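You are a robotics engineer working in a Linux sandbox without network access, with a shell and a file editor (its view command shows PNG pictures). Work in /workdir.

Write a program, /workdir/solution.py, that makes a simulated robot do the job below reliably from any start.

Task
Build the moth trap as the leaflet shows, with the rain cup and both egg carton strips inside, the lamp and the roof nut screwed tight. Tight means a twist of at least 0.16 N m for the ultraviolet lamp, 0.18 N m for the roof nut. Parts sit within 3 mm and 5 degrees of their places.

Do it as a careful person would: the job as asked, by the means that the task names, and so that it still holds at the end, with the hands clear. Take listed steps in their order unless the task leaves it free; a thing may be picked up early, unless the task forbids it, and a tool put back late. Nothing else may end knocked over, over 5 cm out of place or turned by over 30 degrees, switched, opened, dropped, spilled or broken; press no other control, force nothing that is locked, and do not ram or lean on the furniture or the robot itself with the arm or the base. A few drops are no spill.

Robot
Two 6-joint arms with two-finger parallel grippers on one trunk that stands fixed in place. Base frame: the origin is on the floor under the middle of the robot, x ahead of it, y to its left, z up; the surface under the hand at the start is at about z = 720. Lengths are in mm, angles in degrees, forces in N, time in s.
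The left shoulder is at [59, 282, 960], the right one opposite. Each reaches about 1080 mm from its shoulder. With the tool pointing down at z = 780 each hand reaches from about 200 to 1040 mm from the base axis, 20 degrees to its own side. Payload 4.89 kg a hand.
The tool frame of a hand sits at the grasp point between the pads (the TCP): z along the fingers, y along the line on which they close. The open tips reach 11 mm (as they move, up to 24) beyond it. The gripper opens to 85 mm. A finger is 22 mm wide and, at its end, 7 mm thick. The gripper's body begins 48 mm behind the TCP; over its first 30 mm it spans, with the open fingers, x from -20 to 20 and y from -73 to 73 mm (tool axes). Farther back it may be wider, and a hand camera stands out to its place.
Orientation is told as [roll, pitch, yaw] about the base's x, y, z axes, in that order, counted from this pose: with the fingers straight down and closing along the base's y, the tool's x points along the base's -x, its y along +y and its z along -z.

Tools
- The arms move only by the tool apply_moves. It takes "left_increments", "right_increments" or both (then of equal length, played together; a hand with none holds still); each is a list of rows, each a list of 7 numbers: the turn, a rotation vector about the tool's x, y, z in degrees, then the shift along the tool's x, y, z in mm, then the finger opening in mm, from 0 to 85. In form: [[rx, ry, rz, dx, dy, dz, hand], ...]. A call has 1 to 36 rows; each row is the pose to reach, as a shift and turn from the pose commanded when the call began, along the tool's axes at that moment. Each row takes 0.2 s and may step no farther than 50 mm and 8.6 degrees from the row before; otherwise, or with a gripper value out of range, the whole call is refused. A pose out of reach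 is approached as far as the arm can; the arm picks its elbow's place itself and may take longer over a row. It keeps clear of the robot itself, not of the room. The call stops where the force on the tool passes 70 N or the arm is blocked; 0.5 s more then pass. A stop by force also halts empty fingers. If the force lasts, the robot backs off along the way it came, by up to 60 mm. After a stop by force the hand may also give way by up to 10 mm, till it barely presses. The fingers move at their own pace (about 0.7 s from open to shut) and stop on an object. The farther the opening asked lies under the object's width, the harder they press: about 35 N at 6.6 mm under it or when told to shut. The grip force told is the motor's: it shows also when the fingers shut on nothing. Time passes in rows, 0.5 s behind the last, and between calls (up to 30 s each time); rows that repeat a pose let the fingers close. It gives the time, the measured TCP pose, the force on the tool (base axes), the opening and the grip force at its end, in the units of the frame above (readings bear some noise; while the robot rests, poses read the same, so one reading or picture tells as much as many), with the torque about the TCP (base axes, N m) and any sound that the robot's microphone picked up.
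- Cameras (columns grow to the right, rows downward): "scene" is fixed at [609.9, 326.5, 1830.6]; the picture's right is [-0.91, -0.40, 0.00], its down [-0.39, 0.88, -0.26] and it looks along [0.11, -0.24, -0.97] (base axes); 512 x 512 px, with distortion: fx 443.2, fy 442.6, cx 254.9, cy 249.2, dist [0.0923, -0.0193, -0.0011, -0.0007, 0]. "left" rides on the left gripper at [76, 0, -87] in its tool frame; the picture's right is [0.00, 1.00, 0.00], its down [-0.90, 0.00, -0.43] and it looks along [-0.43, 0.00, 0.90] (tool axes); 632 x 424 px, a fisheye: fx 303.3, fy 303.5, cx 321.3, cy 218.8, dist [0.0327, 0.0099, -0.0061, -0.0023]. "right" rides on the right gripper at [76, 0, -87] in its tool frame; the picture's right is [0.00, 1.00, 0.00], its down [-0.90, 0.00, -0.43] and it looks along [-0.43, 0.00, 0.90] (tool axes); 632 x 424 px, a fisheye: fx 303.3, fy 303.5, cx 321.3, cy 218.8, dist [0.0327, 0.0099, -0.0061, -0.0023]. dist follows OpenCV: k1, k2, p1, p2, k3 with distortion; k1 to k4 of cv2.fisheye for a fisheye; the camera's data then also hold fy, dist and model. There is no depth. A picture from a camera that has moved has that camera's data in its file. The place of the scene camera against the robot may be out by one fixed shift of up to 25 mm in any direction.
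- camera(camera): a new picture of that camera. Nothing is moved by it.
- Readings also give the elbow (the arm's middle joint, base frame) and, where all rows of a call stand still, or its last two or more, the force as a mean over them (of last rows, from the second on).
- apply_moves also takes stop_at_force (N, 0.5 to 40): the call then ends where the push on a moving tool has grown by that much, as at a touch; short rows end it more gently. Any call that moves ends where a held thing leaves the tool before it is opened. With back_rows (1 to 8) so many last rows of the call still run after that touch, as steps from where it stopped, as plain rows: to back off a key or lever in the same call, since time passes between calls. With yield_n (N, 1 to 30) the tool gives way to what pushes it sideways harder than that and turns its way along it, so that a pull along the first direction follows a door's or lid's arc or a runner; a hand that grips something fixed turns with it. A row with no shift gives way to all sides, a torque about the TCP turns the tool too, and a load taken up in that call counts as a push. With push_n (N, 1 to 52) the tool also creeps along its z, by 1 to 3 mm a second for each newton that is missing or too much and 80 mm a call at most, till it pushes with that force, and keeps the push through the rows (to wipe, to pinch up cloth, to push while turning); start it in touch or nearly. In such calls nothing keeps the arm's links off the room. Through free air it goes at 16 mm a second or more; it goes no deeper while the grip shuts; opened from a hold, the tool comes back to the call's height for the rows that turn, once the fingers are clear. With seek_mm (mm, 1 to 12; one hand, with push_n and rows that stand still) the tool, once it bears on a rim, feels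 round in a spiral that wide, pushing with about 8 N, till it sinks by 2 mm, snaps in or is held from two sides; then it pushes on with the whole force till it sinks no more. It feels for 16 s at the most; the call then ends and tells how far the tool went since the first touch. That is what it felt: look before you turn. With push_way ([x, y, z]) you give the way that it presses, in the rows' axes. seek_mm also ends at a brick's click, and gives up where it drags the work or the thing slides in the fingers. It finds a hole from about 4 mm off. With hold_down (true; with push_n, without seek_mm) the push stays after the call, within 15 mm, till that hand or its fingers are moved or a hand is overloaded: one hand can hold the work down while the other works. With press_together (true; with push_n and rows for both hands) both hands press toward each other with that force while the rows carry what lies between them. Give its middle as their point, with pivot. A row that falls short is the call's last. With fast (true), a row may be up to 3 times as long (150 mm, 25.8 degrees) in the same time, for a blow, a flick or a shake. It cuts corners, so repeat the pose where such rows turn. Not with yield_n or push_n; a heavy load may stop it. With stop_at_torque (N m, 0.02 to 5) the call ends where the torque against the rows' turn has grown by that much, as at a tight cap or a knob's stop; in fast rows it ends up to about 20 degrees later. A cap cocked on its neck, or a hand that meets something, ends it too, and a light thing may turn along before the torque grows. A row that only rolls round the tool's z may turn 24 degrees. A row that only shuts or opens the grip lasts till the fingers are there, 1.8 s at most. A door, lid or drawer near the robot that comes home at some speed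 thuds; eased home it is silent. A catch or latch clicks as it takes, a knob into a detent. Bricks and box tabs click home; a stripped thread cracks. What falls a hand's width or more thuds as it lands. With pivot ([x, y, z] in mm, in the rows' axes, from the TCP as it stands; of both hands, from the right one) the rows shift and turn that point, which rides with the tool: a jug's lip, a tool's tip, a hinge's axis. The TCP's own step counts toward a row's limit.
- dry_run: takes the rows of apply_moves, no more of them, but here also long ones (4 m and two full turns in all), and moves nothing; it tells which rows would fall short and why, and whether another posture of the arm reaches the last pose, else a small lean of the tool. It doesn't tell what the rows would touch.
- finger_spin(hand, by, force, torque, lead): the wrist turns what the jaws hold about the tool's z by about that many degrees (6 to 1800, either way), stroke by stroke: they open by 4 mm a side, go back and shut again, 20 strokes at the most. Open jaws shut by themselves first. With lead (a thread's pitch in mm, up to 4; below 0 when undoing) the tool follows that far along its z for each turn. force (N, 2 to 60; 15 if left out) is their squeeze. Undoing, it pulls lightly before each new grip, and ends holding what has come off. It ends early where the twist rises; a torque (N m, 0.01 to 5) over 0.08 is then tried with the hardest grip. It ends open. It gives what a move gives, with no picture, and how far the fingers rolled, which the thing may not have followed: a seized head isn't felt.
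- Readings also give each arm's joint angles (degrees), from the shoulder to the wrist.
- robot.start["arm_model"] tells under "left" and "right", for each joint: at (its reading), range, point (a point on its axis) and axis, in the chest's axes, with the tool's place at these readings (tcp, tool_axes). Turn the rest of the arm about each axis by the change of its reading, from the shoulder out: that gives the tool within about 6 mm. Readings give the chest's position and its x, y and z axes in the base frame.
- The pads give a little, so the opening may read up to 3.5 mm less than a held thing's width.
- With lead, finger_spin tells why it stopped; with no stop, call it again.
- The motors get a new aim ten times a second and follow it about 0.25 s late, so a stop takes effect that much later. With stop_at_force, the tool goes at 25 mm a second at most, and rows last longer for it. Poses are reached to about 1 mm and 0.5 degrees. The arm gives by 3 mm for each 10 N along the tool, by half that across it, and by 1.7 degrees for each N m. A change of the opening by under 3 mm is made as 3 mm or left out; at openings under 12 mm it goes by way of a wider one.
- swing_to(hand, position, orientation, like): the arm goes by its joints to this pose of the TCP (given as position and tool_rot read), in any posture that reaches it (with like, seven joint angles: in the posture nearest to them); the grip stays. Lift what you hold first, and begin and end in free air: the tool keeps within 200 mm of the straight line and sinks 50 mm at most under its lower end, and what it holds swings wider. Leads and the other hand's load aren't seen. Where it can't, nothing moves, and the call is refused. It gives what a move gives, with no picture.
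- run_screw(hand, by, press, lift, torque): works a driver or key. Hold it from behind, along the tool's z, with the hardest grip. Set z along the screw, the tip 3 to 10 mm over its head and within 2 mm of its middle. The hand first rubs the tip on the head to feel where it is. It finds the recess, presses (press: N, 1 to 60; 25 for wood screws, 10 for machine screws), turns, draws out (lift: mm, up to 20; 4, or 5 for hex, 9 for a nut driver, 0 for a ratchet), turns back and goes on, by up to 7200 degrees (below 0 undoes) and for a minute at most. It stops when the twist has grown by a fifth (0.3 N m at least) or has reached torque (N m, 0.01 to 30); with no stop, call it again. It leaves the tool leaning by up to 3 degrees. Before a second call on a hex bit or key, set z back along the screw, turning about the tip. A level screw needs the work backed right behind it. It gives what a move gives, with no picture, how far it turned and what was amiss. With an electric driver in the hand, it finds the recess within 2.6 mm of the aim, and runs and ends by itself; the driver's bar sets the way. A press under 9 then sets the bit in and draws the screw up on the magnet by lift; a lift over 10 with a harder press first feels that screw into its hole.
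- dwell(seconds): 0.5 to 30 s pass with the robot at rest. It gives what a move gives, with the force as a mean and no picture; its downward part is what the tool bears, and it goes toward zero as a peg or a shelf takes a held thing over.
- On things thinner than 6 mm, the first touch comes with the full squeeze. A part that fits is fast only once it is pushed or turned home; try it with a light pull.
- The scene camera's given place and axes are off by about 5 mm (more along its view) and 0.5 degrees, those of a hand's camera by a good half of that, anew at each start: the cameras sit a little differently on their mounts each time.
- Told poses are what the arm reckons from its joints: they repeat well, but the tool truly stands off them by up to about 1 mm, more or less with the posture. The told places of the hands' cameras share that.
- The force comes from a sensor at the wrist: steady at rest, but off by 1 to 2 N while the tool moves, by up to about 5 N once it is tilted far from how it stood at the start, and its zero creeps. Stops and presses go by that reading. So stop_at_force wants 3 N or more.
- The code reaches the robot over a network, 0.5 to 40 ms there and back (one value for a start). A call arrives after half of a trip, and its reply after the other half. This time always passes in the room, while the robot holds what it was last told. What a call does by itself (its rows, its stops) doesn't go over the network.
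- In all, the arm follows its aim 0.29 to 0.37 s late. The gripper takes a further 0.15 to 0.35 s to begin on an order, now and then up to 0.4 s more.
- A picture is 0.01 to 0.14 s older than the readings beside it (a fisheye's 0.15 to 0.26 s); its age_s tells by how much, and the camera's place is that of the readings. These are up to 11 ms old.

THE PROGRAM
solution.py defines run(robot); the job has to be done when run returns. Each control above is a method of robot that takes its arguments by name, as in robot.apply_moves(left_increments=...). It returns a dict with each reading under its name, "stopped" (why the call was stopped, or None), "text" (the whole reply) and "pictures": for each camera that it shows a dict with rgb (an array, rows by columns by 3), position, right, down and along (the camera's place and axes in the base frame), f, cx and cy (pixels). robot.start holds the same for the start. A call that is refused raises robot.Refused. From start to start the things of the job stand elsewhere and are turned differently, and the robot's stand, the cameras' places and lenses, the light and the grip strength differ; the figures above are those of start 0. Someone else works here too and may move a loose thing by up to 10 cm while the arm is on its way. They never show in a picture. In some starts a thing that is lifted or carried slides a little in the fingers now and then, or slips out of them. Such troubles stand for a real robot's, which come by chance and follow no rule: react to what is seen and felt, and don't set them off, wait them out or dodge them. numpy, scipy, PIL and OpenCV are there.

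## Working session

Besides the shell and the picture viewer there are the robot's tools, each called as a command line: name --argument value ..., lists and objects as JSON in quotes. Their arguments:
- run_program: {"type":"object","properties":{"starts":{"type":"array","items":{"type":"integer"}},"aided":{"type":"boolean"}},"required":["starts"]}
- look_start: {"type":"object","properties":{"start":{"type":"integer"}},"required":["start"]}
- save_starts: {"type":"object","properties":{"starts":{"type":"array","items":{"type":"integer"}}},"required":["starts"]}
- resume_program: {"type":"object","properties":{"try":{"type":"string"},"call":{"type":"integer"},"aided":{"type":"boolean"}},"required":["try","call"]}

Start 0 reads:
time_s: 0.0
left_position: [548.7, 281.0, 1050.7]
left_tool_rot: [0.0, 0.0, 0.0]
left_force: [0.0, 0.0, 0.0]
left_torque: [0.0, 0.0, 0.0]
left_finger_gap: 85.1
left_finger_force: 0.0
left_joint angles: [0.6, 1.2, 0.0, 102.4, 103.6, 90.0, 0.5]
left_elbow: [68.9, 413.0, 1385.0]
right_position: [702.2, -274.2, 1031.9]
right_tool_rot: [0.0, 0.0, 0.0]
right_force: [0.0, 0.0, 0.0]
right_torque: [0.0, 0.0, 0.0]
right_finger_gap: 85.1
right_finger_force: 0.1
right_joint angles: [1.1, 22.3, 0.0, 79.4, 101.7, 90.0, 1.0]
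right_elbow: [221.0, -409.8, 1353.1]
chest position: [0.1, -0.0, 960.0]
chest axes: [[1.0, -0.0004, 0.0], [0.0004, 1.0, 0.0], [0.0, 0.0, 1.0]]
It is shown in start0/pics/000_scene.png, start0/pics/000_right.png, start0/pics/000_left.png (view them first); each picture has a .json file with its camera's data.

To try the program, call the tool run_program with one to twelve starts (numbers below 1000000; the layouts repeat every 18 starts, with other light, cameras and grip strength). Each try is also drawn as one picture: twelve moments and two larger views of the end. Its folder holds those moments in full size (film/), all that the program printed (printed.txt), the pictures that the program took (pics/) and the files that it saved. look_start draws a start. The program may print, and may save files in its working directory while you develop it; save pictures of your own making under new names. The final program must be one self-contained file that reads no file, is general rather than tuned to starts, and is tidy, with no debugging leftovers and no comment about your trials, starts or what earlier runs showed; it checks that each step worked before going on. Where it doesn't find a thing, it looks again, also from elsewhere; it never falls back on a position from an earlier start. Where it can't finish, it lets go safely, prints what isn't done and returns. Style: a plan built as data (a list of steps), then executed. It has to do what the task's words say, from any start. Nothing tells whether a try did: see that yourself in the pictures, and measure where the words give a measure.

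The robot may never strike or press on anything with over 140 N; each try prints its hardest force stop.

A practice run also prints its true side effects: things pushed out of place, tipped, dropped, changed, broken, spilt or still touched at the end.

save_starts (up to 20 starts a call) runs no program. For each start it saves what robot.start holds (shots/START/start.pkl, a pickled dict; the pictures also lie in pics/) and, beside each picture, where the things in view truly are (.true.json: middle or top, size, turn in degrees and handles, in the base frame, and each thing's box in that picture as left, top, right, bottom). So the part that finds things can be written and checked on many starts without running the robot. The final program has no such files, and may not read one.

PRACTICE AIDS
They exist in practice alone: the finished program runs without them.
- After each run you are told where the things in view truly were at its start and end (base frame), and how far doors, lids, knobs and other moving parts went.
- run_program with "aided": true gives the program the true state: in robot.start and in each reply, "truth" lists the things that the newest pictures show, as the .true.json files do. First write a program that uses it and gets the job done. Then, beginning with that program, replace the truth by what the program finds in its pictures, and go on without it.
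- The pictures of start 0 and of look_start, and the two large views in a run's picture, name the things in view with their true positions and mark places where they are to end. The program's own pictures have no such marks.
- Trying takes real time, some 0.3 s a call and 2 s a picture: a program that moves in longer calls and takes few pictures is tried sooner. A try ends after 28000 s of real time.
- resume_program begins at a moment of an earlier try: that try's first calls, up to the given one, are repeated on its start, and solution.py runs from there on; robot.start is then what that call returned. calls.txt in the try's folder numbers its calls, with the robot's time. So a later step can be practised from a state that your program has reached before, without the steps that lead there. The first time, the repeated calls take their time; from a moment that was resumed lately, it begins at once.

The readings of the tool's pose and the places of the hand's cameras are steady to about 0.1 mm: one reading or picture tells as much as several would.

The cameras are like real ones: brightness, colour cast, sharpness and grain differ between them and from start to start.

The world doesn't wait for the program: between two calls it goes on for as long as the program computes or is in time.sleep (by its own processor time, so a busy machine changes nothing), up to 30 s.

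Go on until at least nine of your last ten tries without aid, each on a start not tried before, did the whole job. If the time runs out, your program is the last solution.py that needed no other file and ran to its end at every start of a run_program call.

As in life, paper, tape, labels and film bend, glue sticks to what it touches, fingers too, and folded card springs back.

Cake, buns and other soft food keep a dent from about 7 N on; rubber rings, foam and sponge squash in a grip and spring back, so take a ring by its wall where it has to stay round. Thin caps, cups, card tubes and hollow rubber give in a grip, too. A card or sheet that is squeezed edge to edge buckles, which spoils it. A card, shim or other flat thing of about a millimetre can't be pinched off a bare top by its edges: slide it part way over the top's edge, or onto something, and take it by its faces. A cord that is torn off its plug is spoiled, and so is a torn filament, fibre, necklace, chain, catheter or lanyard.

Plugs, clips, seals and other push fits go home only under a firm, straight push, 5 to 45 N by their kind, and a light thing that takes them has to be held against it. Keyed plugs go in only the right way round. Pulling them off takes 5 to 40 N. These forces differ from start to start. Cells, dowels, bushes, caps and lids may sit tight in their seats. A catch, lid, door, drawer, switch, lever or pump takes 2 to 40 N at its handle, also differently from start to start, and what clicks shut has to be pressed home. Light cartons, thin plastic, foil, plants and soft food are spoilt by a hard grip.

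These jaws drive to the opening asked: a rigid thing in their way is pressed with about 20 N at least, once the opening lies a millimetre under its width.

```bash
cd /workdir; ls -laR . | head -50; nproc; free -g; python3 -c "import cv2, scipy, numpy; print(cv2.__version__, scipy.__version__, numpy.__version__)"; cat start0/pics/*.json
```

```text
.:
total 16
drwxr-xr-x  4 agent agent 4096 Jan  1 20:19 .
drwxr-xr-x 22 root  root  4096 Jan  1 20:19 ..
drwxr-xr-x  2 agent agent 4096 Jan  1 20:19 pics
drwxr-xr-x  3 agent agent 4096 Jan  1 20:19 start0

./pics:
total 8
drwxr-xr-x 2 agent agent 4096 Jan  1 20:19 .
drwxr-xr-x 4 agent agent 4096 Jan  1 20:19 ..

./start0:
total 12
drwxr-xr-x 3 agent agent 4096 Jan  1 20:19 .
drwxr-xr-x 4 agent agent 4096 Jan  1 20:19 ..
drwxr-xr-x 2 agent agent 4096 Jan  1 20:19 pics

./start0/pics:
total 1208
drwxr-xr-x 2 agent agent   4096 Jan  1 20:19 .
drwxr-xr-x 3 agent agent   4096 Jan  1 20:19 ..
-rw-r--r-- 1 agent agent    270 Jan  1  1970 000_left.json
-rw-r--r-- 1 agent agent 391284 Jan  1  1970 000_left.png
-rw-r--r-- 1 agent agent    266 Jan  1  1970 000_right.json
-rw-r--r-- 1 agent agent 425365 Jan  1  1970 000_right.png
-rw-r--r-- 1 agent agent    276 Jan  1  1970 000_scene.json
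-rw-r--r-- 1 agent agent 394703 Jan  1  1970 000_scene.png
2
               total        used        free      shared  buff/cache   available
Mem:               3           0           3           0           0           3
Swap:              0           0           0
4.12.0 1.16.1 2.3.5
{"position": [471.9, 280.3, 1138.0], "right": [0.0009, 1.0, 0.0018], "down": [0.9028, -0.0016, 0.4301], "along": [0.4301, 0.0012, -0.9028], "f": 303.3, "cx": 321.3, "cy": 218.8, "fy": 303.5, "dist": [0.0327, 0.0099, -0.0061, -0.0023], "model": "fisheye", "age_s": 0.223}{"position": [626.2, -275.2, 1118.8], "right": [0.0, 1.0, 0.0022], "down": [0.9027, -0.001, 0.4304], "along": [0.4304, 0.002, -0.9027], "f": 303.3, "cx": 321.3, "cy": 218.8, "fy": 303.5, "dist": [0.0327, 0.0099, -0.0061, -0.0023], "model": "fisheye", "age_s": 0.188}{"position": [609.9, 326.5, 1830.6], "right": [-0.9145, -0.4046, 0.0], "down": [-0.3905, 0.8826, -0.2618], "along": [0.1059, -0.2394, -0.9651], "f": 443.2, "cx": 254.9, "cy": 249.2, "fy": 442.6, "dist": [0.0923, -0.0193, -0.0011, -0.0007, 0], "model": "radial", "age_s": 0.04}
```

View /workdir/start0/pics/000_scene.png

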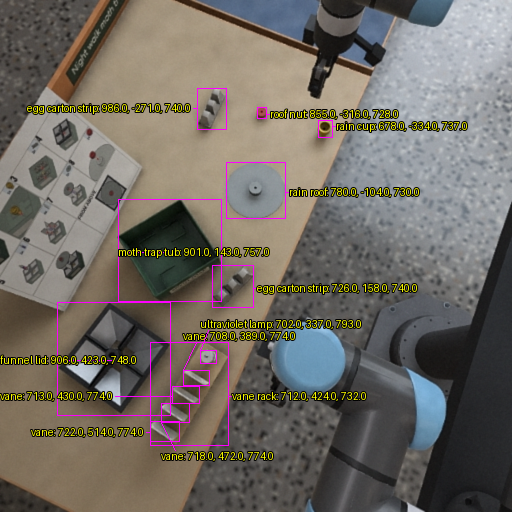

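View /workdir/start0/pics/000_left.png

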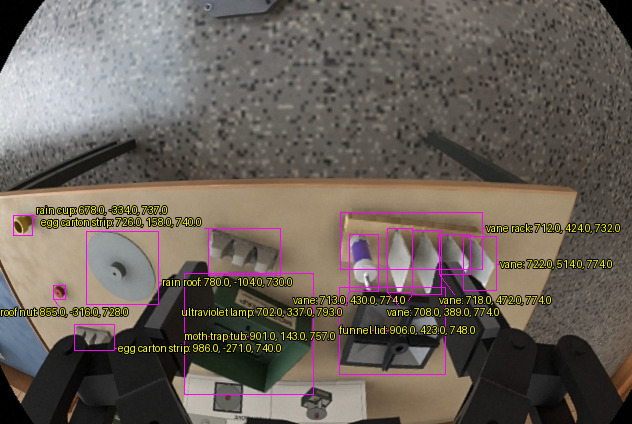

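View /workdir/start0/pics/000_right.png

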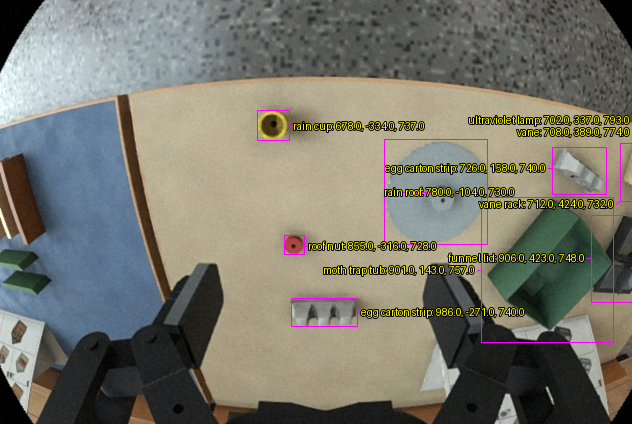

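save_starts --starts '[0,1,2,3,4,5,6,7,8,9,10,11,12,13,14,15,16,17]'

```text
shots/0: start.pkl, pics/000_scene.true.json, pics/000_right.true.json, pics/000_left.true.json
shots/1: start.pkl, pics/000_scene.true.json, pics/000_right.true.json, pics/000_left.true.json
shots/2: start.pkl, pics/000_scene.true.json, pics/000_right.true.json, pics/000_left.true.json
shots/3: start.pkl, pics/000_scene.true.json, pics/000_right.true.json, pics/000_left.true.json
shots/4: start.pkl, pics/000_scene.true.json, pics/000_right.true.json, pics/000_left.true.json
shots/5: start.pkl, pics/000_scene.true.json, pics/000_right.true.json, pics/000_left.true.json
shots/6: start.pkl, pics/000_scene.true.json, pics/000_right.true.json, pics/000_left.true.json
shots/7: start.pkl, pics/000_scene.true.json, pics/000_right.true.json, pics/000_left.true.json
shots/8: start.pkl, pics/000_scene.true.json, pics/000_right.true.json, pics/000_left.true.json
shots/9: start.pkl, pics/000_scene.true.json, pics/000_right.true.json, pics/000_left.true.json
shots/10: start.pkl, pics/000_scene.true.json, pics/000_right.true.json, pics/000_left.true.json
shots/11: start.pkl, pics/000_scene.true.json, pics/000_right.true.json, pics/000_left.true.json
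shots/12: start.pkl, pics/000_scene.true.json, pics/000_right.true.json, pics/000_left.true.json
shots/13: start.pkl, pics/000_scene.true.json, pics/000_right.true.json, pics/000_left.true.json
shots/14: start.pkl, pics/000_scene.true.json, pics/000_right.true.json, pics/000_left.true.json
shots/15: start.pkl, pics/000_scene.true.json, pics/000_right.true.json, pics/000_left.true.json
shots/16: start.pkl, pics/000_scene.true.json, pics/000_right.true.json, pics/000_left.true.json
shots/17: start.pkl, pics/000_scene.true.json, pics/000_right.true.json, pics/000_left.true.json
```

```bash
cd /workdir; ls -R shots/0; cat shots/0/pics/000_scene.true.json; echo; python3 -c "
import pickle
s=pickle.load(open('shots/0/start.pkl','rb'))
for k,v in s.items():
    if k=='pictures':
        for kk,vv in v.items(): print(kk,{a:(b if a!='rgb' else b.shape) for a,b in vv.items()})
    else: print(k,repr(v))
"
```

```text
shots/0:
pics
start.pkl

shots/0/pics:
000_left.json
000_left.png
000_left.true.json
000_right.json
000_right.png
000_right.true.json
000_scene.json
000_scene.png
000_scene.true.json
{"time_s": 0.0, "things": [{"name": "moth trap tub", "centre": [901.0, 143.0, 757.0], "size": [180.0, 180.0, 74.0], "yaw": 57.0, "tilt": 0, "foot_top_z": [720.0, 794.0], "box": [118, 199, 221, 301]}, {"name": "egg carton strip", "centre": [726.0, 158.0, 740.0], "size": [110.0, 36.0, 40.0], "yaw": -110.0, "tilt": 0, "foot_top_z": [720.0, 760.0], "box": [212, 265, 253, 307]}, {"name": "egg carton strip", "centre": [986.0, -271.0, 740.0], "size": [110.0, 36.0, 40.0], "yaw": 92.0, "tilt": 0, "foot_top_z": [720.0, 760.0], "box": [197, 88, 226, 129]}, {"name": "rain cup", "centre": [678.0, -334.0, 737.0], "size": [36.0, 34.0, 34.0], "yaw": -7.0, "tilt": 0, "foot_top_z": [720.0, 754.0], "box":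 [318, 120, 332, 137]}, {"name": "funnel lid", "centre": [906.0, 423.0, 748.0], "size": [182.0, 182.0, 56.0], "yaw": -10.0, "tilt": 0, "foot_top_z": [720.0, 776.0], "box": [57, 302, 170, 415]}, {"name": "vane", "centre": [722.0, 514.0, 774.0], "size": [3.0, 57.0, 96.0], "yaw": -97.0, "tilt": 0, "foot_top_z": [726.0, 822.0], "box": [150, 421, 179, 441]}, {"name": "vane", "centre": [718.0, 472.0, 774.0], "size": [3.0, 57.0, 96.0], "yaw": -97.0, "tilt": 0, "foot_top_z": [726.0, 822.0], "box": [161, 403, 189, 422]}, {"name": "vane", "centre": [713.0, 430.0, 774.0], "size": [3.0, 57.0, 96.0], "yaw": -97.0, "tilt": 0, "foot_top_z": [726.0, 822.0], "box": [172, 386, 199, 403]}, {"name": "vane", "centre": [708.0, 389.0, 774.0], "size": [3.0, 57.0, 96.0], "yaw": -97.0, "tilt": 0, "foot_top_z": [726.0, 822.0], "box": [183, 370, 209, 385]}, {"name": "rain roof", "centre": [780.0, -104.0, 730.0], "size": [160.0, 160.0, 20.0], "yaw": -88.0, "tilt": 0, "foot_top_z": [720.0, 740.0], "box": [226, 162, 285, 218]}, {"name": "ultraviolet lamp", "centre": [702.0, 337.0, 793.0], "size": [28.0, 28.0, 122.0], "yaw": -97.0, "tilt": 0, "foot_top_z": [732.0, 854.0], "box": [200, 350, 216, 363]}, {"name": "roof nut", "centre": [855.0, -316.0, 728.0], "size": [28.0, 27.0, 16.0], "yaw": 81.0, "tilt": 0, "foot_top_z": [720.0, 736.0], "box": [257, 107, 266, 118]}, {"name": "vane rack", "centre": [712.0, 424.0, 732.0], "size": [220.0, 72.0, 24.0], "yaw": -97.0, "tilt": 0, "foot_top_z": [720.0, 744.0], "box": [150, 342, 228, 445]}]}
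stopped None
text 'time_s: 0.0\nleft_position: [548.7, 281.0, 1050.7]\nleft_tool_rot: [0.0, 0.0, 0.0]\nleft_force: [0.0, 0.0, 0.0]\nleft_torque: [0.0, 0.0, 0.0]\nleft_finger_gap: 85.1\nleft_finger_force: 0.0\nleft_joint angles: [0.6, 1.2, 0.0, 102.4, 103.6, 90.0, 0.5]\nleft_elbow: [68.9, 413.0, 1385.0]\nright_position: [702.2, -274.2, 1031.9]\nright_tool_rot: [0.0, 0.0, 0.0]\nright_force: [0.0, 0.0, 0.0]\nright_torque: [0.0, 0.0, 0.0]\nright_finger_gap: 85.1\nright_finger_force: 0.1\nright_joint angles: [1.1, 22.3, 0.0, 79.4, 101.7, 90.0, 1.0]\nright_elbow: [221.0, -409.8, 1353.1]\nchest position: [0.1, -0.0, 960.0]\nchest axes: [[1.0, -0.0004, 0.0], [0.0004, 1.0, 0.0], [0.0, 0.0, 1.0]]'
time_s 0.0
left_position [548.7, 281.0, 1050.7]
left_tool_rot [0.0, 0.0, 0.0]
left_force [0.0, 0.0, 0.0]
left_torque [0.0, 0.0, 0.0]
left_finger_gap 85.1
left_finger_force 0.0
left_joint angles [0.6, 1.2, 0.0, 102.4, 103.6, 90.0, 0.5]
left_elbow [68.9, 413.0, 1385.0]
right_position [702.2, -274.2, 1031.9]
right_tool_rot [0.0, 0.0, 0.0]
right_force [0.0, 0.0, 0.0]
right_torque [0.0, 0.0, 0.0]
right_finger_gap 85.1
right_finger_force 0.1
right_joint angles [1.1, 22.3, 0.0, 79.4, 101.7, 90.0, 1.0]
right_elbow [221.0, -409.8, 1353.1]
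chest position [0.1, -0.0, 960.0]
chest axes [[1.0, -0.0004, 0.0], [0.0004, 1.0, 0.0], [0.0, 0.0, 1.0]]
scene {'position': array([ 609.9,  326.5, 1830.6]), 'right': array([-0.9145, -0.4046,  0.    ]), 'down': array([-0.3905,  0.8826, -0.2618]), 'along': array([ 0.1059, -0.2394, -0.9651]), 'f': 443.2, 'cx': 254.9, 'cy': 249.2, 'fy': 442.6, 'dist': array([ 0.0923, -0.0193, -0.0011, -0.0007,  0.    ]), 'model': 'radial', 'age_s': 0.04, 'rgb': (512, 512, 3)}
right {'position': array([ 626.2, -275.2, 1118.8]), 'right': array([0.    , 1.    , 0.0022]), 'down': array([ 0.9027, -0.001 ,  0.4304]), 'along': array([ 0.4304,  0.002 , -0.9027]), 'f': 303.3, 'cx': 321.3, 'cy': 218.8, 'fy': 303.5, 'dist': array([ 0.0327,  0.0099, -0.0061, -0.0023]), 'model': 'fisheye', 'age_s': 0.188, 'rgb': (424, 632, 3)}
left {'position': array([ 471.9,  280.3, 1138. ]), 'right': array([9.0e-04, 1.0e+00, 1.8e-03]), 'down': array([ 0.9028, -0.0016,  0.4301]), 'along': array([ 0.4301,  0.0012, -0.9028]), 'f': 303.3, 'cx': 321.3, 'cy': 218.8, 'fy': 303.5, 'dist': array([ 0.0327,  0.0099, -0.0061, -0.0023]), 'model': 'fisheye', 'age_s': 0.223, 'rgb': (424, 632, 3)}
arm_model {'left': {'at': [0.55, 1.2, 0.0, 102.38, 103.6, 90.0, 0.53], 'range': [[-170.0, 170.0], [-95.0, 112.0], [0.0, 0.0], [2.0, 164.0], [-66.0, 273.0], [-170.0, 170.0], [-175.0, 175.0]], 'point': [[60.0, 420.0, 0.0], [58.7, 282.0, 0.0], [58.7, 282.0, 0.0], [68.8, 412.9, 424.9], [449.8, 409.2, 332.9], [448.6, 282.2, 332.9], [548.6, 281.3, 232.9]], 'axis': [[0.0, 0.0, -1.0], [0.0097, 1.0, 0.0], [0.0, 0.0, 0.0], [0.0097, 1.0, 0.0], [-0.0097, -1.0, 0.0], [1.0, -0.0097, 0.0002], [-0.0002, -0.0001, 1.0]], 'slides': [False, False, False, False, False, False, False], 'tcp': [548.7, 281.3, 90.8], 'tool_axes': [[-1.0, 0.0004, -0.0002], [0.0004, 1.0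, 0.0001], [0.0002, 0.0001, -1.0]]}, 'right': {'at': [1.07, 22.26, 0.0, 79.43, 101.71, 89.97, 1.03], 'range': [[-170.0, 170.0], [-95.0, 112.0], [0.0, 0.0], [2.0, 164.0], [-66.0, 273.0], [-170.0, 170.0], [-175.0, 175.0]], 'point': [[60.0, -420.0, 0.0], [57.4, -282.0, 0.0], [57.4, -282.0, 0.0], [220.8, -410.0, 393.3], [604.6, -402.9, 313.9], [602.3, -275.9, 313.9], [702.3, -274.0, 213.9]], 'axis': [[0.0, 0.0, 1.0], [-0.0186, 0.9998, 0.0], [0.0, 0.0, 0.0], [-0.0186, 0.9998, 0.0], [0.0186, -0.9998, 0.0], [-0.9998, -0.0186, -0.0003], [0.0003, 0.0006, -1.0]], 'slides': [False, False, False, False, False, False, False], 'tcp': [702.3, -273.9, 71.9], 'tool_axes': [[-1.0, -0.0007, -0.0003], [-0.0007, 1.0, 0.0006], [0.0003, 0.0006, -1.0]]}}
```

```bash
cd /workdir; mkdir -p v; python3 -c "
import cv2, numpy as np
ims=[cv2.imread(f'shots/{i}/pics/000_scene.png') for i in range(18)]
cv2.imwrite('v/m1.png',np.vstack([np.hstack(ims[0:3]),np.hstack(ims[3:6])]))
cv2.imwrite('v/m2.png',np.vstack([np.hstack(ims[6:9]),np.hstack(ims[9:12])]))
cv2.imwrite('v/m3.png',np.vstack([np.hstack(ims[12:15]),np.hstack(ims[15:18])]))
"
python3 -c "
import json,pickle
for i in range(18):
    s=pickle.load(open(f'shots/{i}/start.pkl','rb'))
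    T={}
    L=[]
    for c in ['scene','left','right']:
        for t in json.load(open(f'shots/{i}/pics/000_{c}.true.json'))['things']:
            k=(t['name'],tuple(t['centre']))
            if k not in T: T[k]=t; t['cams']=''
            T[k]['cams']+=c[0]
    print(i,s['left_position'],s['right_position'],s['chest position'],s['pictures']['scene']['position'])
    for t in T.values(): print('   ',t['name'],t['centre'],t['size'],t['yaw'],t['foot_top_z'],t['cams'])
"
```

```text
0 [548.7, 281.0, 1050.7] [702.2, -274.2, 1031.9] [0.1, -0.0, 960.0] [ 609.9  326.5 1830.6]
    moth trap tub [901.0, 143.0, 757.0] [180.0, 180.0, 74.0] 57.0 [720.0, 794.0] slr
    egg carton strip [726.0, 158.0, 740.0] [110.0, 36.0, 40.0] -110.0 [720.0, 760.0] slr
    egg carton strip [986.0, -271.0, 740.0] [110.0, 36.0, 40.0] 92.0 [720.0, 760.0] slr
    rain cup [678.0, -334.0, 737.0] [36.0, 34.0, 34.0] -7.0 [720.0, 754.0] slr
    funnel lid [906.0, 423.0, 748.0] [182.0, 182.0, 56.0] -10.0 [720.0, 776.0] slr
    vane [722.0, 514.0, 774.0] [3.0, 57.0, 96.0] -97.0 [726.0, 822.0] slr
    vane [718.0, 472.0, 774.0] [3.0, 57.0, 96.0] -97.0 [726.0, 822.0] slr
    vane [713.0, 430.0, 774.0] [3.0, 57.0, 96.0] -97.0 [726.0, 822.0] slr
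    vane [708.0, 389.0, 774.0] [3.0, 57.0, 96.0] -97.0 [726.0, 822.0] slr
    rain roof [780.0, -104.0, 730.0] [160.0, 160.0, 20.0] -88.0 [720.0, 740.0] slr
    ultraviolet lamp [702.0, 337.0, 793.0] [28.0, 28.0, 122.0] -97.0 [732.0, 854.0] slr
    roof nut [855.0, -316.0, 728.0] [28.0, 27.0, 16.0] 81.0 [720.0, 736.0] slr
    vane rack [712.0, 424.0, 732.0] [220.0, 72.0, 24.0] -97.0 [720.0, 744.0] slr
1 [595.2, 171.8, 1069.5] [563.2, -342.4, 1029.2] [0.0, -0.2, 960.1] [ 561.   -94.9 1795.5]
    moth trap tub [921.0, -117.0, 757.0] [180.0, 180.0, 74.0] 92.0 [720.0, 794.0] slr
    egg carton strip [882.0, -370.0, 740.0] [110.0, 36.0, 40.0] -74.0 [720.0, 760.0] slr
    egg carton strip [736.0, -341.0, 740.0] [110.0, 36.0, 40.0] 117.0 [720.0, 760.0] slr
    rain cup [627.0, -355.0, 737.0] [36.0, 34.0, 34.0] -87.0 [720.0, 754.0] slr
    funnel lid [836.0, 225.0, 748.0] [182.0, 182.0, 56.0] 94.0 [720.0, 776.0] slr
    vane [677.0, 291.0, 774.0] [3.0, 57.0, 96.0] -94.0 [726.0, 822.0] slr
    vane [674.0, 249.0, 774.0] [3.0, 57.0, 96.0] -94.0 [726.0, 822.0] slr
    vane [672.0, 208.0, 774.0] [3.0, 57.0, 96.0] -94.0 [726.0, 822.0] slr
    vane [669.0, 166.0, 774.0] [3.0, 57.0, 96.0] -94.0 [726.0, 822.0] slr
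    rain roof [686.0, -113.0, 730.0] [160.0, 160.0, 20.0] 120.0 [720.0, 740.0] slr
    ultraviolet lamp [665.0, 114.0, 793.0] [28.0, 28.0, 122.0] -94.0 [732.0, 854.0] slr
    roof nut [752.0, -448.0, 728.0] [28.0, 27.0, 16.0] 49.0 [720.0, 736.0] slr
    vane rack [671.0, 202.0, 732.0] [220.0, 72.0, 24.0] -94.0 [720.0, 744.0] slr
2 [612.3, 176.4, 1059.8] [647.4, -336.6, 996.1] [0.0, -0.1, 959.9] [ 427.6 -119.3 1812. ]
    moth trap tub [838.0, 19.0, 757.0] [180.0, 180.0, 74.0] 126.0 [720.0, 794.0] slr
    egg carton strip [639.0, -27.0, 740.0] [110.0, 36.0, 40.0] 11.0 [720.0, 760.0] slr
    egg carton strip [643.0, -173.0, 740.0] [110.0, 36.0, 40.0] 168.0 [720.0, 760.0] slr
    rain cup [631.0, -355.0, 737.0] [36.0, 34.0, 34.0] -146.0 [720.0, 754.0] slr
    funnel lid [864.0, 323.0, 748.0] [182.0, 182.0, 56.0] 31.0 [720.0, 776.0] slr
    vane [654.0, 368.0, 774.0] [3.0, 57.0, 96.0] -80.0 [726.0, 822.0] slr
    vane [661.0, 327.0, 774.0] [3.0, 57.0, 96.0] -80.0 [726.0, 822.0] slr
    vane [668.0, 285.0, 774.0] [3.0, 57.0, 96.0] -80.0 [726.0, 822.0] slr
    vane [676.0, 244.0, 774.0] [3.0, 57.0, 96.0] -80.0 [726.0, 822.0] slr
    rain roof [816.0, -221.0, 730.0] [160.0, 160.0, 20.0] 179.0 [720.0, 740.0] slr
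    ultraviolet lamp [684.0, 193.0, 793.0] [28.0, 28.0, 122.0] -80.0 [732.0, 854.0] slr
    roof nut [929.0, -291.0, 728.0] [28.0, 27.0, 16.0] 171.0 [720.0, 736.0] slr
    vane rack [669.0, 279.0, 732.0] [220.0, 72.0, 24.0] -80.0 [720.0, 744.0] slr
3 [543.4, 139.5, 1071.9] [675.1, -339.2, 1002.4] [-0.1, -0.0, 960.0] [ 568.4  286.9 1814.3]
    moth trap tub [893.0, -29.0, 757.0] [180.0, 180.0, 74.0] 21.0 [720.0, 794.0] slr
    egg carton strip [738.0, -120.0, 740.0] [110.0, 36.0, 40.0] -85.0 [720.0, 760.0] slr
    egg carton strip [744.0, -420.0, 740.0] [110.0, 36.0, 40.0] 132.0 [720.0, 760.0] slr
    rain cup [880.0, -449.0, 737.0] [36.0, 34.0, 34.0] 152.0 [720.0, 754.0] slr
    funnel lid [896.0, 374.0, 748.0] [182.0, 182.0, 56.0] -67.0 [720.0, 776.0] slr
    vane [694.0, 369.0, 774.0] [3.0, 57.0, 96.0] -87.0 [726.0, 822.0] slr
    vane [696.0, 327.0, 774.0] [3.0, 57.0, 96.0] -87.0 [726.0, 822.0] slr
    vane [698.0, 285.0, 774.0] [3.0, 57.0, 96.0] -87.0 [726.0, 822.0] slr
    vane [701.0, 243.0, 774.0] [3.0, 57.0, 96.0] -87.0 [726.0, 822.0] slr
    rain roof [925.0, -283.0, 730.0] [160.0, 160.0, 20.0] -179.0 [720.0, 740.0] slr
    ultraviolet lamp [704.0, 191.0, 793.0] [28.0, 28.0, 122.0] -87.0 [732.0, 854.0] slr
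    roof nut [804.0, -219.0, 728.0] [28.0, 27.0, 16.0] -125.0 [720.0, 736.0] slr
    vane rack [699.0, 279.0, 732.0] [220.0, 72.0, 24.0] -87.0 [720.0, 744.0] slr
4 [545.5, 131.2, 1057.0] [550.8, -258.1, 1057.1] [0.0, -0.1, 960.0] [ 499.5  274.5 1863.8]
    moth trap tub [858.0, 44.0, 757.0] [180.0, 180.0, 74.0] -76.0 [720.0, 794.0] slr
    egg carton strip [638.0, 21.0, 740.0] [110.0, 36.0, 40.0] 120.0 [720.0, 760.0] slr
    egg carton strip [655.0, -315.0, 740.0] [110.0, 36.0, 40.0] -177.0 [720.0, 760.0] slr
    rain cup [571.0, -429.0, 737.0] [36.0, 34.0, 34.0] 153.0 [720.0, 754.0] slr
    funnel lid [888.0, 371.0, 748.0] [182.0, 182.0, 56.0] 85.0 [720.0, 776.0] slr
    vane [669.0, 321.0, 774.0] [3.0, 57.0, 96.0] -111.0 [726.0, 822.0] slr
    vane [654.0, 281.0, 774.0] [3.0, 57.0, 96.0] -111.0 [726.0, 822.0] slr
    vane [639.0, 242.0, 774.0] [3.0, 57.0, 96.0] -111.0 [726.0, 822.0] slr
    vane [624.0, 203.0, 774.0] [3.0, 57.0, 96.0] -111.0 [726.0, 822.0] slr
    rain roof [832.0, -194.0, 730.0] [160.0, 160.0, 20.0] 160.0 [720.0, 740.0] slr
    ultraviolet lamp [606.0, 154.0, 793.0] [28.0, 28.0, 122.0] -111.0 [732.0, 854.0] slr
    roof nut [651.0, -250.0, 728.0] [28.0, 27.0, 16.0] 139.0 [720.0, 736.0] slr
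    vane rack [637.0, 236.0, 732.0] [220.0, 72.0, 24.0] -111.0 [720.0, 744.0] slr
5 [550.2, 381.4, 1004.1] [554.0, -86.1, 1046.8] [0.2, -0.0, 960.0] [ 564.1  474.7 1848. ]
    moth trap tub [876.0, 148.0, 757.0] [180.0, 180.0, 74.0] -127.0 [720.0, 794.0] slr
    egg carton strip [972.0, -155.0, 740.0] [110.0, 36.0, 40.0] 49.0 [720.0, 760.0] slr
    egg carton strip [711.0, -335.0, 740.0] [110.0, 36.0, 40.0] 51.0 [720.0, 760.0] slr
    rain cup [614.0, -25.0, 737.0] [36.0, 34.0, 34.0] 68.0 [720.0, 754.0] slr
    funnel lid [851.0, 514.0, 748.0] [182.0, 182.0, 56.0] -56.0 [720.0, 776.0] slr
    vane [650.0, 558.0, 774.0] [3.0, 57.0, 96.0] -94.0 [726.0, 822.0] slr
    vane [647.0, 516.0, 774.0] [3.0, 57.0, 96.0] -94.0 [726.0, 822.0] slr
    vane [643.0, 475.0, 774.0] [3.0, 57.0, 96.0] -94.0 [726.0, 822.0] slr
    vane [640.0, 433.0, 774.0] [3.0, 57.0, 96.0] -94.0 [726.0, 822.0] slr
    rain roof [810.0, -80.0, 730.0] [160.0, 160.0, 20.0] -90.0 [720.0, 740.0] slr
    ultraviolet lamp [636.0, 381.0, 793.0] [28.0, 28.0, 122.0] -94.0 [732.0, 854.0] slr
    roof nut [946.0, -58.0, 728.0] [28.0, 27.0, 16.0] 112.0 [720.0, 736.0] slr
    vane rack [643.0, 469.0, 732.0] [220.0, 72.0, 24.0] -94.0 [720.0, 744.0] slr
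6 [646.9, 233.0, 1044.7] [703.2, -340.1, 983.4] [0.0, 0.1, 960.0] [ 460.8  -76.2 1839.2]
    moth trap tub [941.0, 82.0, 757.0] [180.0, 180.0, 74.0] 169.0 [720.0, 794.0] slr
    egg carton strip [659.0, 3.0, 740.0] [110.0, 36.0, 40.0] 142.0 [720.0, 760.0] slr
    egg carton strip [838.0, -313.0, 740.0] [110.0, 36.0, 40.0] -154.0 [720.0, 760.0] slr
    rain cup [632.0, -314.0, 737.0] [36.0, 34.0, 34.0] -72.0 [720.0, 754.0] slr
    funnel lid [904.0, 360.0, 748.0] [182.0, 182.0, 56.0] -76.0 [720.0, 776.0] slr
    vane [681.0, 355.0, 774.0] [3.0, 57.0, 96.0] -104.0 [726.0, 822.0] slr
    vane [671.0, 314.0, 774.0] [3.0, 57.0, 96.0] -104.0 [726.0, 822.0] slr
    vane [660.0, 273.0, 774.0] [3.0, 57.0, 96.0] -104.0 [726.0, 822.0] slr
    vane [650.0, 232.0, 774.0] [3.0, 57.0, 96.0] -104.0 [726.0, 822.0] slr
    rain roof [916.0, -164.0, 730.0] [160.0, 160.0, 20.0] -11.0 [720.0, 740.0] slr
    ultraviolet lamp [637.0, 182.0, 793.0] [28.0, 28.0, 122.0] -104.0 [732.0, 854.0] slr
    roof nut [697.0, -433.0, 728.0] [28.0, 27.0, 16.0] 18.0 [720.0, 736.0] slr
    vane rack [659.0, 267.0, 732.0] [220.0, 72.0, 24.0] -104.0 [720.0, 744.0] slr
7 [624.0, 245.3, 980.5] [572.9, -187.1, 1074.8] [0.1, 0.1, 960.1] [ 601.   -74.4 1844.6]
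    moth trap tub [901.0, 98.0, 757.0] [180.0, 180.0, 74.0] -151.0 [720.0, 794.0] slr
    egg carton strip [935.0, -345.0, 740.0] [110.0, 36.0, 40.0] -88.0 [720.0, 760.0] slr
    egg carton strip [696.0, -82.0, 740.0] [110.0, 36.0, 40.0] 109.0 [720.0, 760.0] slr
    rain cup [732.0, -357.0, 737.0] [36.0, 34.0, 34.0] 0.0 [720.0, 754.0] slr
    funnel lid [944.0, 412.0, 748.0] [182.0, 182.0, 56.0] 73.0 [720.0, 776.0] slr
    vane [726.0, 455.0, 774.0] [3.0, 57.0, 96.0] -84.0 [726.0, 822.0] slr
    vane [730.0, 413.0, 774.0] [3.0, 57.0, 96.0] -84.0 [726.0, 822.0] slr
    vane [735.0, 371.0, 774.0] [3.0, 57.0, 96.0] -84.0 [726.0, 822.0] slr
    vane [740.0, 330.0, 774.0] [3.0, 57.0, 96.0] -84.0 [726.0, 822.0] slr
    rain roof [845.0, -129.0, 730.0] [160.0, 160.0, 20.0] -89.0 [720.0, 740.0] slr
    ultraviolet lamp [746.0, 278.0, 793.0] [28.0, 28.0, 122.0] -84.0 [732.0, 854.0] slr
    roof nut [837.0, -263.0, 728.0] [28.0, 27.0, 16.0] 13.0 [720.0, 736.0] slr
    vane rack [736.0, 365.0, 732.0] [220.0, 72.0, 24.0] -84.0 [720.0, 744.0] slr
8 [586.7, 359.1, 1026.9] [519.9, -209.8, 1067.0] [0.1, 0.1, 960.1] [ 562.   -68.2 1824.5]
    moth trap tub [759.0, 114.0, 757.0] [180.0, 180.0, 74.0] -11.0 [720.0, 794.0] slr
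    egg carton strip [661.0, -71.0, 740.0] [110.0, 36.0, 40.0] -2.0 [720.0, 760.0] slr
    egg carton strip [706.0, -293.0, 740.0] [110.0, 36.0, 40.0] 104.0 [720.0, 760.0] slr
    rain cup [680.0, -133.0, 737.0] [36.0, 34.0, 34.0] 72.0 [720.0, 754.0] slr
    funnel lid [859.0, 449.0, 748.0] [182.0, 182.0, 56.0] 179.0 [720.0, 776.0] slr
    vane [658.0, 446.0, 774.0] [3.0, 57.0, 96.0] -99.0 [726.0, 822.0] slr
    vane [651.0, 405.0, 774.0] [3.0, 57.0, 96.0] -99.0 [726.0, 822.0] slr
    vane [644.0, 363.0, 774.0] [3.0, 57.0, 96.0] -99.0 [726.0, 822.0] slr
    vane [637.0, 322.0, 774.0] [3.0, 57.0, 96.0] -99.0 [726.0, 822.0] slr
    rain roof [960.0, -156.0, 730.0] [160.0, 160.0, 20.0] -3.0 [720.0, 740.0] slr
    ultraviolet lamp [629.0, 271.0, 793.0] [28.0, 28.0, 122.0] -99.0 [732.0, 854.0] slr
    roof nut [892.0, -301.0, 728.0] [28.0, 27.0, 16.0] -93.0 [720.0, 736.0] slr
    vane rack [643.0, 357.0, 732.0] [220.0, 72.0, 24.0] -99.0 [720.0, 744.0] slr
9 [658.7, 245.3, 1015.7] [557.0, -210.8, 1048.1] [0.1, 0.2, 960.1] [ 602.1  237.4 1830.2]
    moth trap tub [831.0, 65.0, 757.0] [180.0, 180.0, 74.0] 136.0 [720.0, 794.0] slr
    egg carton strip [639.0, -136.0, 740.0] [110.0, 36.0, 40.0] -153.0 [720.0, 760.0] slr
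    egg carton strip [656.0, -331.0, 740.0] [110.0, 36.0, 40.0] 99.0 [720.0, 760.0] slr
    rain cup [803.0, -356.0, 737.0] [36.0, 34.0, 34.0] 40.0 [720.0, 754.0] slr
    funnel lid [887.0, 375.0, 748.0] [182.0, 182.0, 56.0] 158.0 [720.0, 776.0] slr
    vane [675.0, 467.0, 774.0] [3.0, 57.0, 96.0] -82.0 [726.0, 822.0] slr
    vane [681.0, 426.0, 774.0] [3.0, 57.0, 96.0] -82.0 [726.0, 822.0] slr
    vane [686.0, 384.0, 774.0] [3.0, 57.0, 96.0] -82.0 [726.0, 822.0] slr
    vane [692.0, 343.0, 774.0] [3.0, 57.0, 96.0] -82.0 [726.0, 822.0] slr
    rain roof [851.0, -210.0, 730.0] [160.0, 160.0, 20.0] -158.0 [720.0, 740.0] slr
    ultraviolet lamp [699.0, 291.0, 793.0] [28.0, 28.0, 122.0] -82.0 [732.0, 854.0] slr
    roof nut [613.0, 40.0, 728.0] [28.0, 27.0, 16.0] -71.0 [720.0, 736.0] slr
    vane rack [687.0, 378.0, 732.0] [220.0, 72.0, 24.0] -82.0 [720.0, 744.0] slr
10 [529.8, 182.9, 1010.2] [606.2, -248.9, 995.8] [0.1, 0.0, 960.1] [ 516.9  -61.5 1878.8]
    moth trap tub [817.0, 61.0, 757.0] [180.0, 180.0, 74.0] -157.0 [720.0, 794.0] slr
    egg carton strip [636.0, 35.0, 740.0] [110.0, 36.0, 40.0] -72.0 [720.0, 760.0] slr
    egg carton strip [774.0, -390.0, 740.0] [110.0, 36.0, 40.0] -2.0 [720.0, 760.0] slr
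    rain cup [642.0, -282.0, 737.0] [36.0, 34.0, 34.0] 83.0 [720.0, 754.0] slr
    funnel lid [969.0, 347.0, 748.0] [182.0, 182.0, 56.0] 131.0 [720.0, 776.0] slr
    vane [700.0, 420.0, 774.0] [3.0, 57.0, 96.0] -108.0 [726.0, 822.0] slr
    vane [687.0, 380.0, 774.0] [3.0, 57.0, 96.0] -108.0 [726.0, 822.0] slr
    vane [674.0, 340.0, 774.0] [3.0, 57.0, 96.0] -108.0 [726.0, 822.0] slr
    vane [661.0, 300.0, 774.0] [3.0, 57.0, 96.0] -108.0 [726.0, 822.0] slr
    rain roof [810.0, -180.0, 730.0] [160.0, 160.0, 20.0] -90.0 [720.0, 740.0] slr
    ultraviolet lamp [646.0, 250.0, 793.0] [28.0, 28.0, 122.0] -108.0 [732.0, 854.0] slr
    roof nut [663.0, -175.0, 728.0] [28.0, 27.0, 16.0] -57.0 [720.0, 736.0] slr
    vane rack [672.0, 334.0, 732.0] [220.0, 72.0, 24.0] -108.0 [720.0, 744.0] slr
11 [631.8, 394.4, 980.9] [731.1, -334.3, 994.9] [-0.1, 0.0, 959.9] [ 602.   -54.5 1828.8]
    moth trap tub [858.0, 113.0, 757.0] [180.0, 180.0, 74.0] 46.0 [720.0, 794.0] slr
    egg carton strip [655.0, -15.0, 740.0] [110.0, 36.0, 40.0] -41.0 [720.0, 760.0] slr
    egg carton strip [674.0, -210.0, 740.0] [110.0, 36.0, 40.0] 160.0 [720.0, 760.0] slr
    rain cup [777.0, -247.0, 737.0] [36.0, 34.0, 34.0] 28.0 [720.0, 754.0] slr
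    funnel lid [868.0, 450.0, 748.0] [182.0, 182.0, 56.0] 108.0 [720.0, 776.0] slr
    vane [673.0, 473.0, 774.0] [3.0, 57.0, 96.0] -90.0 [726.0, 822.0] slr
    vane [673.0, 431.0, 774.0] [3.0, 57.0, 96.0] -90.0 [726.0, 822.0] slr
    vane [674.0, 389.0, 774.0] [3.0, 57.0, 96.0] -90.0 [726.0, 822.0] slr
    vane [674.0, 347.0, 774.0] [3.0, 57.0, 96.0] -90.0 [726.0, 822.0] slr
    rain roof [943.0, -141.0, 730.0] [160.0, 160.0, 20.0] 14.0 [720.0, 740.0] slr
    ultraviolet lamp [674.0, 295.0, 793.0] [28.0, 28.0, 122.0] -90.0 [732.0, 854.0] slr
    roof nut [763.0, -101.0, 728.0] [28.0, 27.0, 16.0] -40.0 [720.0, 736.0] slr
    vane rack [674.0, 383.0, 732.0] [220.0, 72.0, 24.0] -90.0 [720.0, 744.0] slr
12 [669.5, 299.2, 1005.7] [559.6, -245.1, 1053.4] [-0.2, 0.0, 960.1] [ 570.6   15.2 1817.9]
    moth trap tub [694.0, 74.0, 757.0] [180.0, 180.0, 74.0] -174.0 [720.0, 794.0] slr
    egg carton strip [902.0, 78.0, 740.0] [110.0, 36.0, 40.0] -57.0 [720.0, 760.0] slr
    egg carton strip [646.0, -230.0, 740.0] [110.0, 36.0, 40.0] 77.0 [720.0, 760.0] slr
    rain cup [884.0, -358.0, 737.0] [36.0, 34.0, 34.0] -94.0 [720.0, 754.0] slr
    funnel lid [910.0, 316.0, 748.0] [182.0, 182.0, 56.0] 69.0 [720.0, 776.0] slr
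    vane [719.0, 447.0, 774.0] [3.0, 57.0, 96.0] -106.0 [726.0, 822.0] slr
    vane [708.0, 407.0, 774.0] [3.0, 57.0, 96.0] -106.0 [726.0, 822.0] slr
    vane [696.0, 367.0, 774.0] [3.0, 57.0, 96.0] -106.0 [726.0, 822.0] slr
    vane [684.0, 326.0, 774.0] [3.0, 57.0, 96.0] -106.0 [726.0, 822.0] slr
    rain roof [842.0, -211.0, 730.0] [160.0, 160.0, 20.0] -140.0 [720.0, 740.0] slr
    ultraviolet lamp [670.0, 276.0, 793.0] [28.0, 28.0, 122.0] -106.0 [732.0, 854.0] slr
    roof nut [847.0, -60.0, 728.0] [28.0, 27.0, 16.0] -29.0 [720.0, 736.0] slr
    vane rack [694.0, 361.0, 732.0] [220.0, 72.0, 24.0] -106.0 [720.0, 744.0] slr
13 [536.6, 163.1, 1073.2] [649.1, -270.2, 1061.5] [-0.2, 0.0, 959.8] [ 531.4  183.2 1841.7]
    moth trap tub [836.0, 14.0, 757.0] [180.0, 180.0, 74.0] -162.0 [720.0, 794.0] slr
    egg carton strip [624.0, -13.0, 740.0] [110.0, 36.0, 40.0] 158.0 [720.0, 760.0] slr
    egg carton strip [660.0, -411.0, 740.0] [110.0, 36.0, 40.0] 65.0 [720.0, 760.0] slr
    rain cup [864.0, -368.0, 737.0] [36.0, 34.0, 34.0] -89.0 [720.0, 754.0] slr
    funnel lid [836.0, 360.0, 748.0] [182.0, 182.0, 56.0] 86.0 [720.0, 776.0] slr
    vane [585.0, 342.0, 774.0] [3.0, 57.0, 96.0] -72.0 [726.0, 822.0] slr
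    vane [598.0, 302.0, 774.0] [3.0, 57.0, 96.0] -72.0 [726.0, 822.0] slr
    vane [611.0, 262.0, 774.0] [3.0, 57.0, 96.0] -72.0 [726.0, 822.0] slr
    vane [624.0, 222.0, 774.0] [3.0, 57.0, 96.0] -72.0 [726.0, 822.0] slr
    rain roof [804.0, -200.0, 730.0] [160.0, 160.0, 20.0] -90.0 [720.0, 740.0] slr
    ultraviolet lamp [640.0, 173.0, 793.0] [28.0, 28.0, 122.0] -72.0 [732.0, 854.0] slr
    roof nut [817.0, -425.0, 728.0] [28.0, 27.0, 16.0] 42.0 [720.0, 736.0] slr
    vane rack [613.0, 256.0, 732.0] [220.0, 72.0, 24.0] -72.0 [720.0, 744.0] slr
14 [590.4, 327.1, 1059.5] [620.1, -136.2, 1057.4] [0.1, -0.1, 960.0] [ 532.6  255.7 1884.4]
    moth trap tub [841.0, 78.0, 757.0] [180.0, 180.0, 74.0] 154.0 [720.0, 794.0] slr
    egg carton strip [663.0, 123.0, 740.0] [110.0, 36.0, 40.0] -99.0 [720.0, 760.0] slr
    egg carton strip [764.0, -351.0, 740.0] [110.0, 36.0, 40.0] 145.0 [720.0, 760.0] slr
    rain cup [681.0, -121.0, 737.0] [36.0, 34.0, 34.0] 144.0 [720.0, 754.0] slr
    funnel lid [995.0, 425.0, 748.0] [182.0, 182.0, 56.0] -113.0 [720.0, 776.0] slr
    vane [768.0, 516.0, 774.0] [3.0, 57.0, 96.0] -107.0 [726.0, 822.0] slr
    vane [756.0, 476.0, 774.0] [3.0, 57.0, 96.0] -107.0 [726.0, 822.0] slr
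    vane [743.0, 436.0, 774.0] [3.0, 57.0, 96.0] -107.0 [726.0, 822.0] slr
    vane [730.0, 396.0, 774.0] [3.0, 57.0, 96.0] -107.0 [726.0, 822.0] slr
    rain roof [876.0, -156.0, 730.0] [160.0, 160.0, 20.0] -104.0 [720.0, 740.0] slr
    ultraviolet lamp [715.0, 346.0, 793.0] [28.0, 28.0, 122.0] -107.0 [732.0, 854.0] slr
    roof nut [899.0, -292.0, 728.0] [28.0, 27.0, 16.0] 163.0 [720.0, 736.0] slr
    vane rack [741.0, 430.0, 732.0] [220.0, 72.0, 24.0] -107.0 [720.0, 744.0] slr
15 [658.8, 376.0, 999.0] [624.6, -196.0, 1083.6] [0.0, -0.0, 960.1] [ 365.5 -166.8 2110.3]
    moth trap tub [835.0, 176.0, 757.0] [180.0, 180.0, 74.0] 96.0 [720.0, 794.0] slr
    egg carton strip [782.0, -79.0, 740.0] [110.0, 36.0, 40.0] 62.0 [720.0, 760.0] slr
    egg carton strip [790.0, -253.0, 740.0] [110.0, 36.0, 40.0] 93.0 [720.0, 760.0] slr
    rain cup [697.0, -140.0, 737.0] [36.0, 34.0, 34.0] 91.0 [720.0, 754.0] slr
    funnel lid [838.0, 399.0, 748.0] [182.0, 182.0, 56.0] -178.0 [720.0, 776.0] slr
    vane [674.0, 553.0, 774.0] [3.0, 57.0, 96.0] -87.0 [726.0, 822.0] slr
    vane [676.0, 511.0, 774.0] [3.0, 57.0, 96.0] -87.0 [726.0, 822.0] slr
    vane [679.0, 469.0, 774.0] [3.0, 57.0, 96.0] -87.0 [726.0, 822.0] slr
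    vane [681.0, 427.0, 774.0] [3.0, 57.0, 96.0] -87.0 [726.0, 822.0] slr
    rain roof [932.0, -83.0, 730.0] [160.0, 160.0, 20.0] 174.0 [720.0, 740.0] slr
    ultraviolet lamp [684.0, 375.0, 793.0] [28.0, 28.0, 122.0] -87.0 [732.0, 854.0] slr
    roof nut [983.0, -296.0, 728.0] [28.0, 27.0, 16.0] 13.0 [720.0, 736.0] slr
    vane rack [679.0, 463.0, 732.0] [220.0, 72.0, 24.0] -87.0 [720.0, 744.0] slr
16 [658.7, 292.6, 1067.2] [536.7, -160.0, 1035.0] [0.2, 0.1, 960.0] [ 341.3 -176.6 2138.2]
    moth trap tub [909.0, 115.0, 757.0] [180.0, 180.0, 74.0] -31.0 [720.0, 794.0] slr
    egg carton strip [655.0, 46.0, 740.0] [110.0, 36.0, 40.0] -161.0 [720.0, 760.0] slr
    egg carton strip [686.0, -259.0, 740.0] [110.0, 36.0, 40.0] 88.0 [720.0, 760.0] slr
    rain cup [706.0, -360.0, 737.0] [36.0, 34.0, 34.0] -4.0 [720.0, 754.0] slr
    funnel lid [899.0, 423.0, 748.0] [182.0, 182.0, 56.0] -14.0 [720.0, 776.0] slr
    vane [663.0, 356.0, 774.0] [3.0, 57.0, 96.0] -89.0 [726.0, 822.0] slr
    vane [664.0, 314.0, 774.0] [3.0, 57.0, 96.0] -89.0 [726.0, 822.0] slr
    vane [665.0, 272.0, 774.0] [3.0, 57.0, 96.0] -89.0 [726.0, 822.0] slr
    vane [666.0, 230.0, 774.0] [3.0, 57.0, 96.0] -89.0 [726.0, 822.0] slr
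    rain roof [862.0, -125.0, 730.0] [160.0, 160.0, 20.0] -87.0 [720.0, 740.0] slr
    ultraviolet lamp [667.0, 178.0, 793.0] [28.0, 28.0, 122.0] -89.0 [732.0, 854.0] slr
    roof nut [868.0, -283.0, 728.0] [28.0, 27.0, 16.0] -158.0 [720.0, 736.0] slr
    vane rack [665.0, 266.0, 732.0] [220.0, 72.0, 24.0] -89.0 [720.0, 744.0] slr
17 [587.1, 179.7, 1065.7] [554.3, -270.3, 983.4] [0.0, 0.0, 960.0] [ 551.1 -170.7 1828.8]
    moth trap tub [829.0, 29.0, 757.0] [180.0, 180.0, 74.0] -167.0 [720.0, 794.0] slr
    egg carton strip [665.0, -143.0, 740.0] [110.0, 36.0, 40.0] 96.0 [720.0, 760.0] slr
    egg carton strip [727.0, -425.0, 740.0] [110.0, 36.0, 40.0] 66.0 [720.0, 760.0] slr
    rain cup [636.0, -318.0, 737.0] [36.0, 34.0, 34.0] -24.0 [720.0, 754.0] slr
    funnel lid [945.0, 256.0, 748.0] [182.0, 182.0, 56.0] -1.0 [720.0, 776.0] slr
    vane [689.0, 435.0, 774.0] [3.0, 57.0, 96.0] -64.0 [726.0, 822.0] slr
    vane [708.0, 397.0, 774.0] [3.0, 57.0, 96.0] -64.0 [726.0, 822.0] slr
    vane [726.0, 360.0, 774.0] [3.0, 57.0, 96.0] -64.0 [726.0, 822.0] slr
    vane [745.0, 322.0, 774.0] [3.0, 57.0, 96.0] -64.0 [726.0, 822.0] slr
    rain roof [832.0, -194.0, 730.0] [160.0, 160.0, 20.0] -13.0 [720.0, 740.0] slr
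    ultraviolet lamp [768.0, 276.0, 793.0] [28.0, 28.0, 122.0] -64.0 [732.0, 854.0] slr
    roof nut [894.0, -432.0, 728.0] [28.0, 27.0, 16.0] -6.0 [720.0, 736.0] slr
    vane rack [729.0, 354.0, 732.0] [220.0, 72.0, 24.0] -64.0 [720.0, 744.0] slr
```

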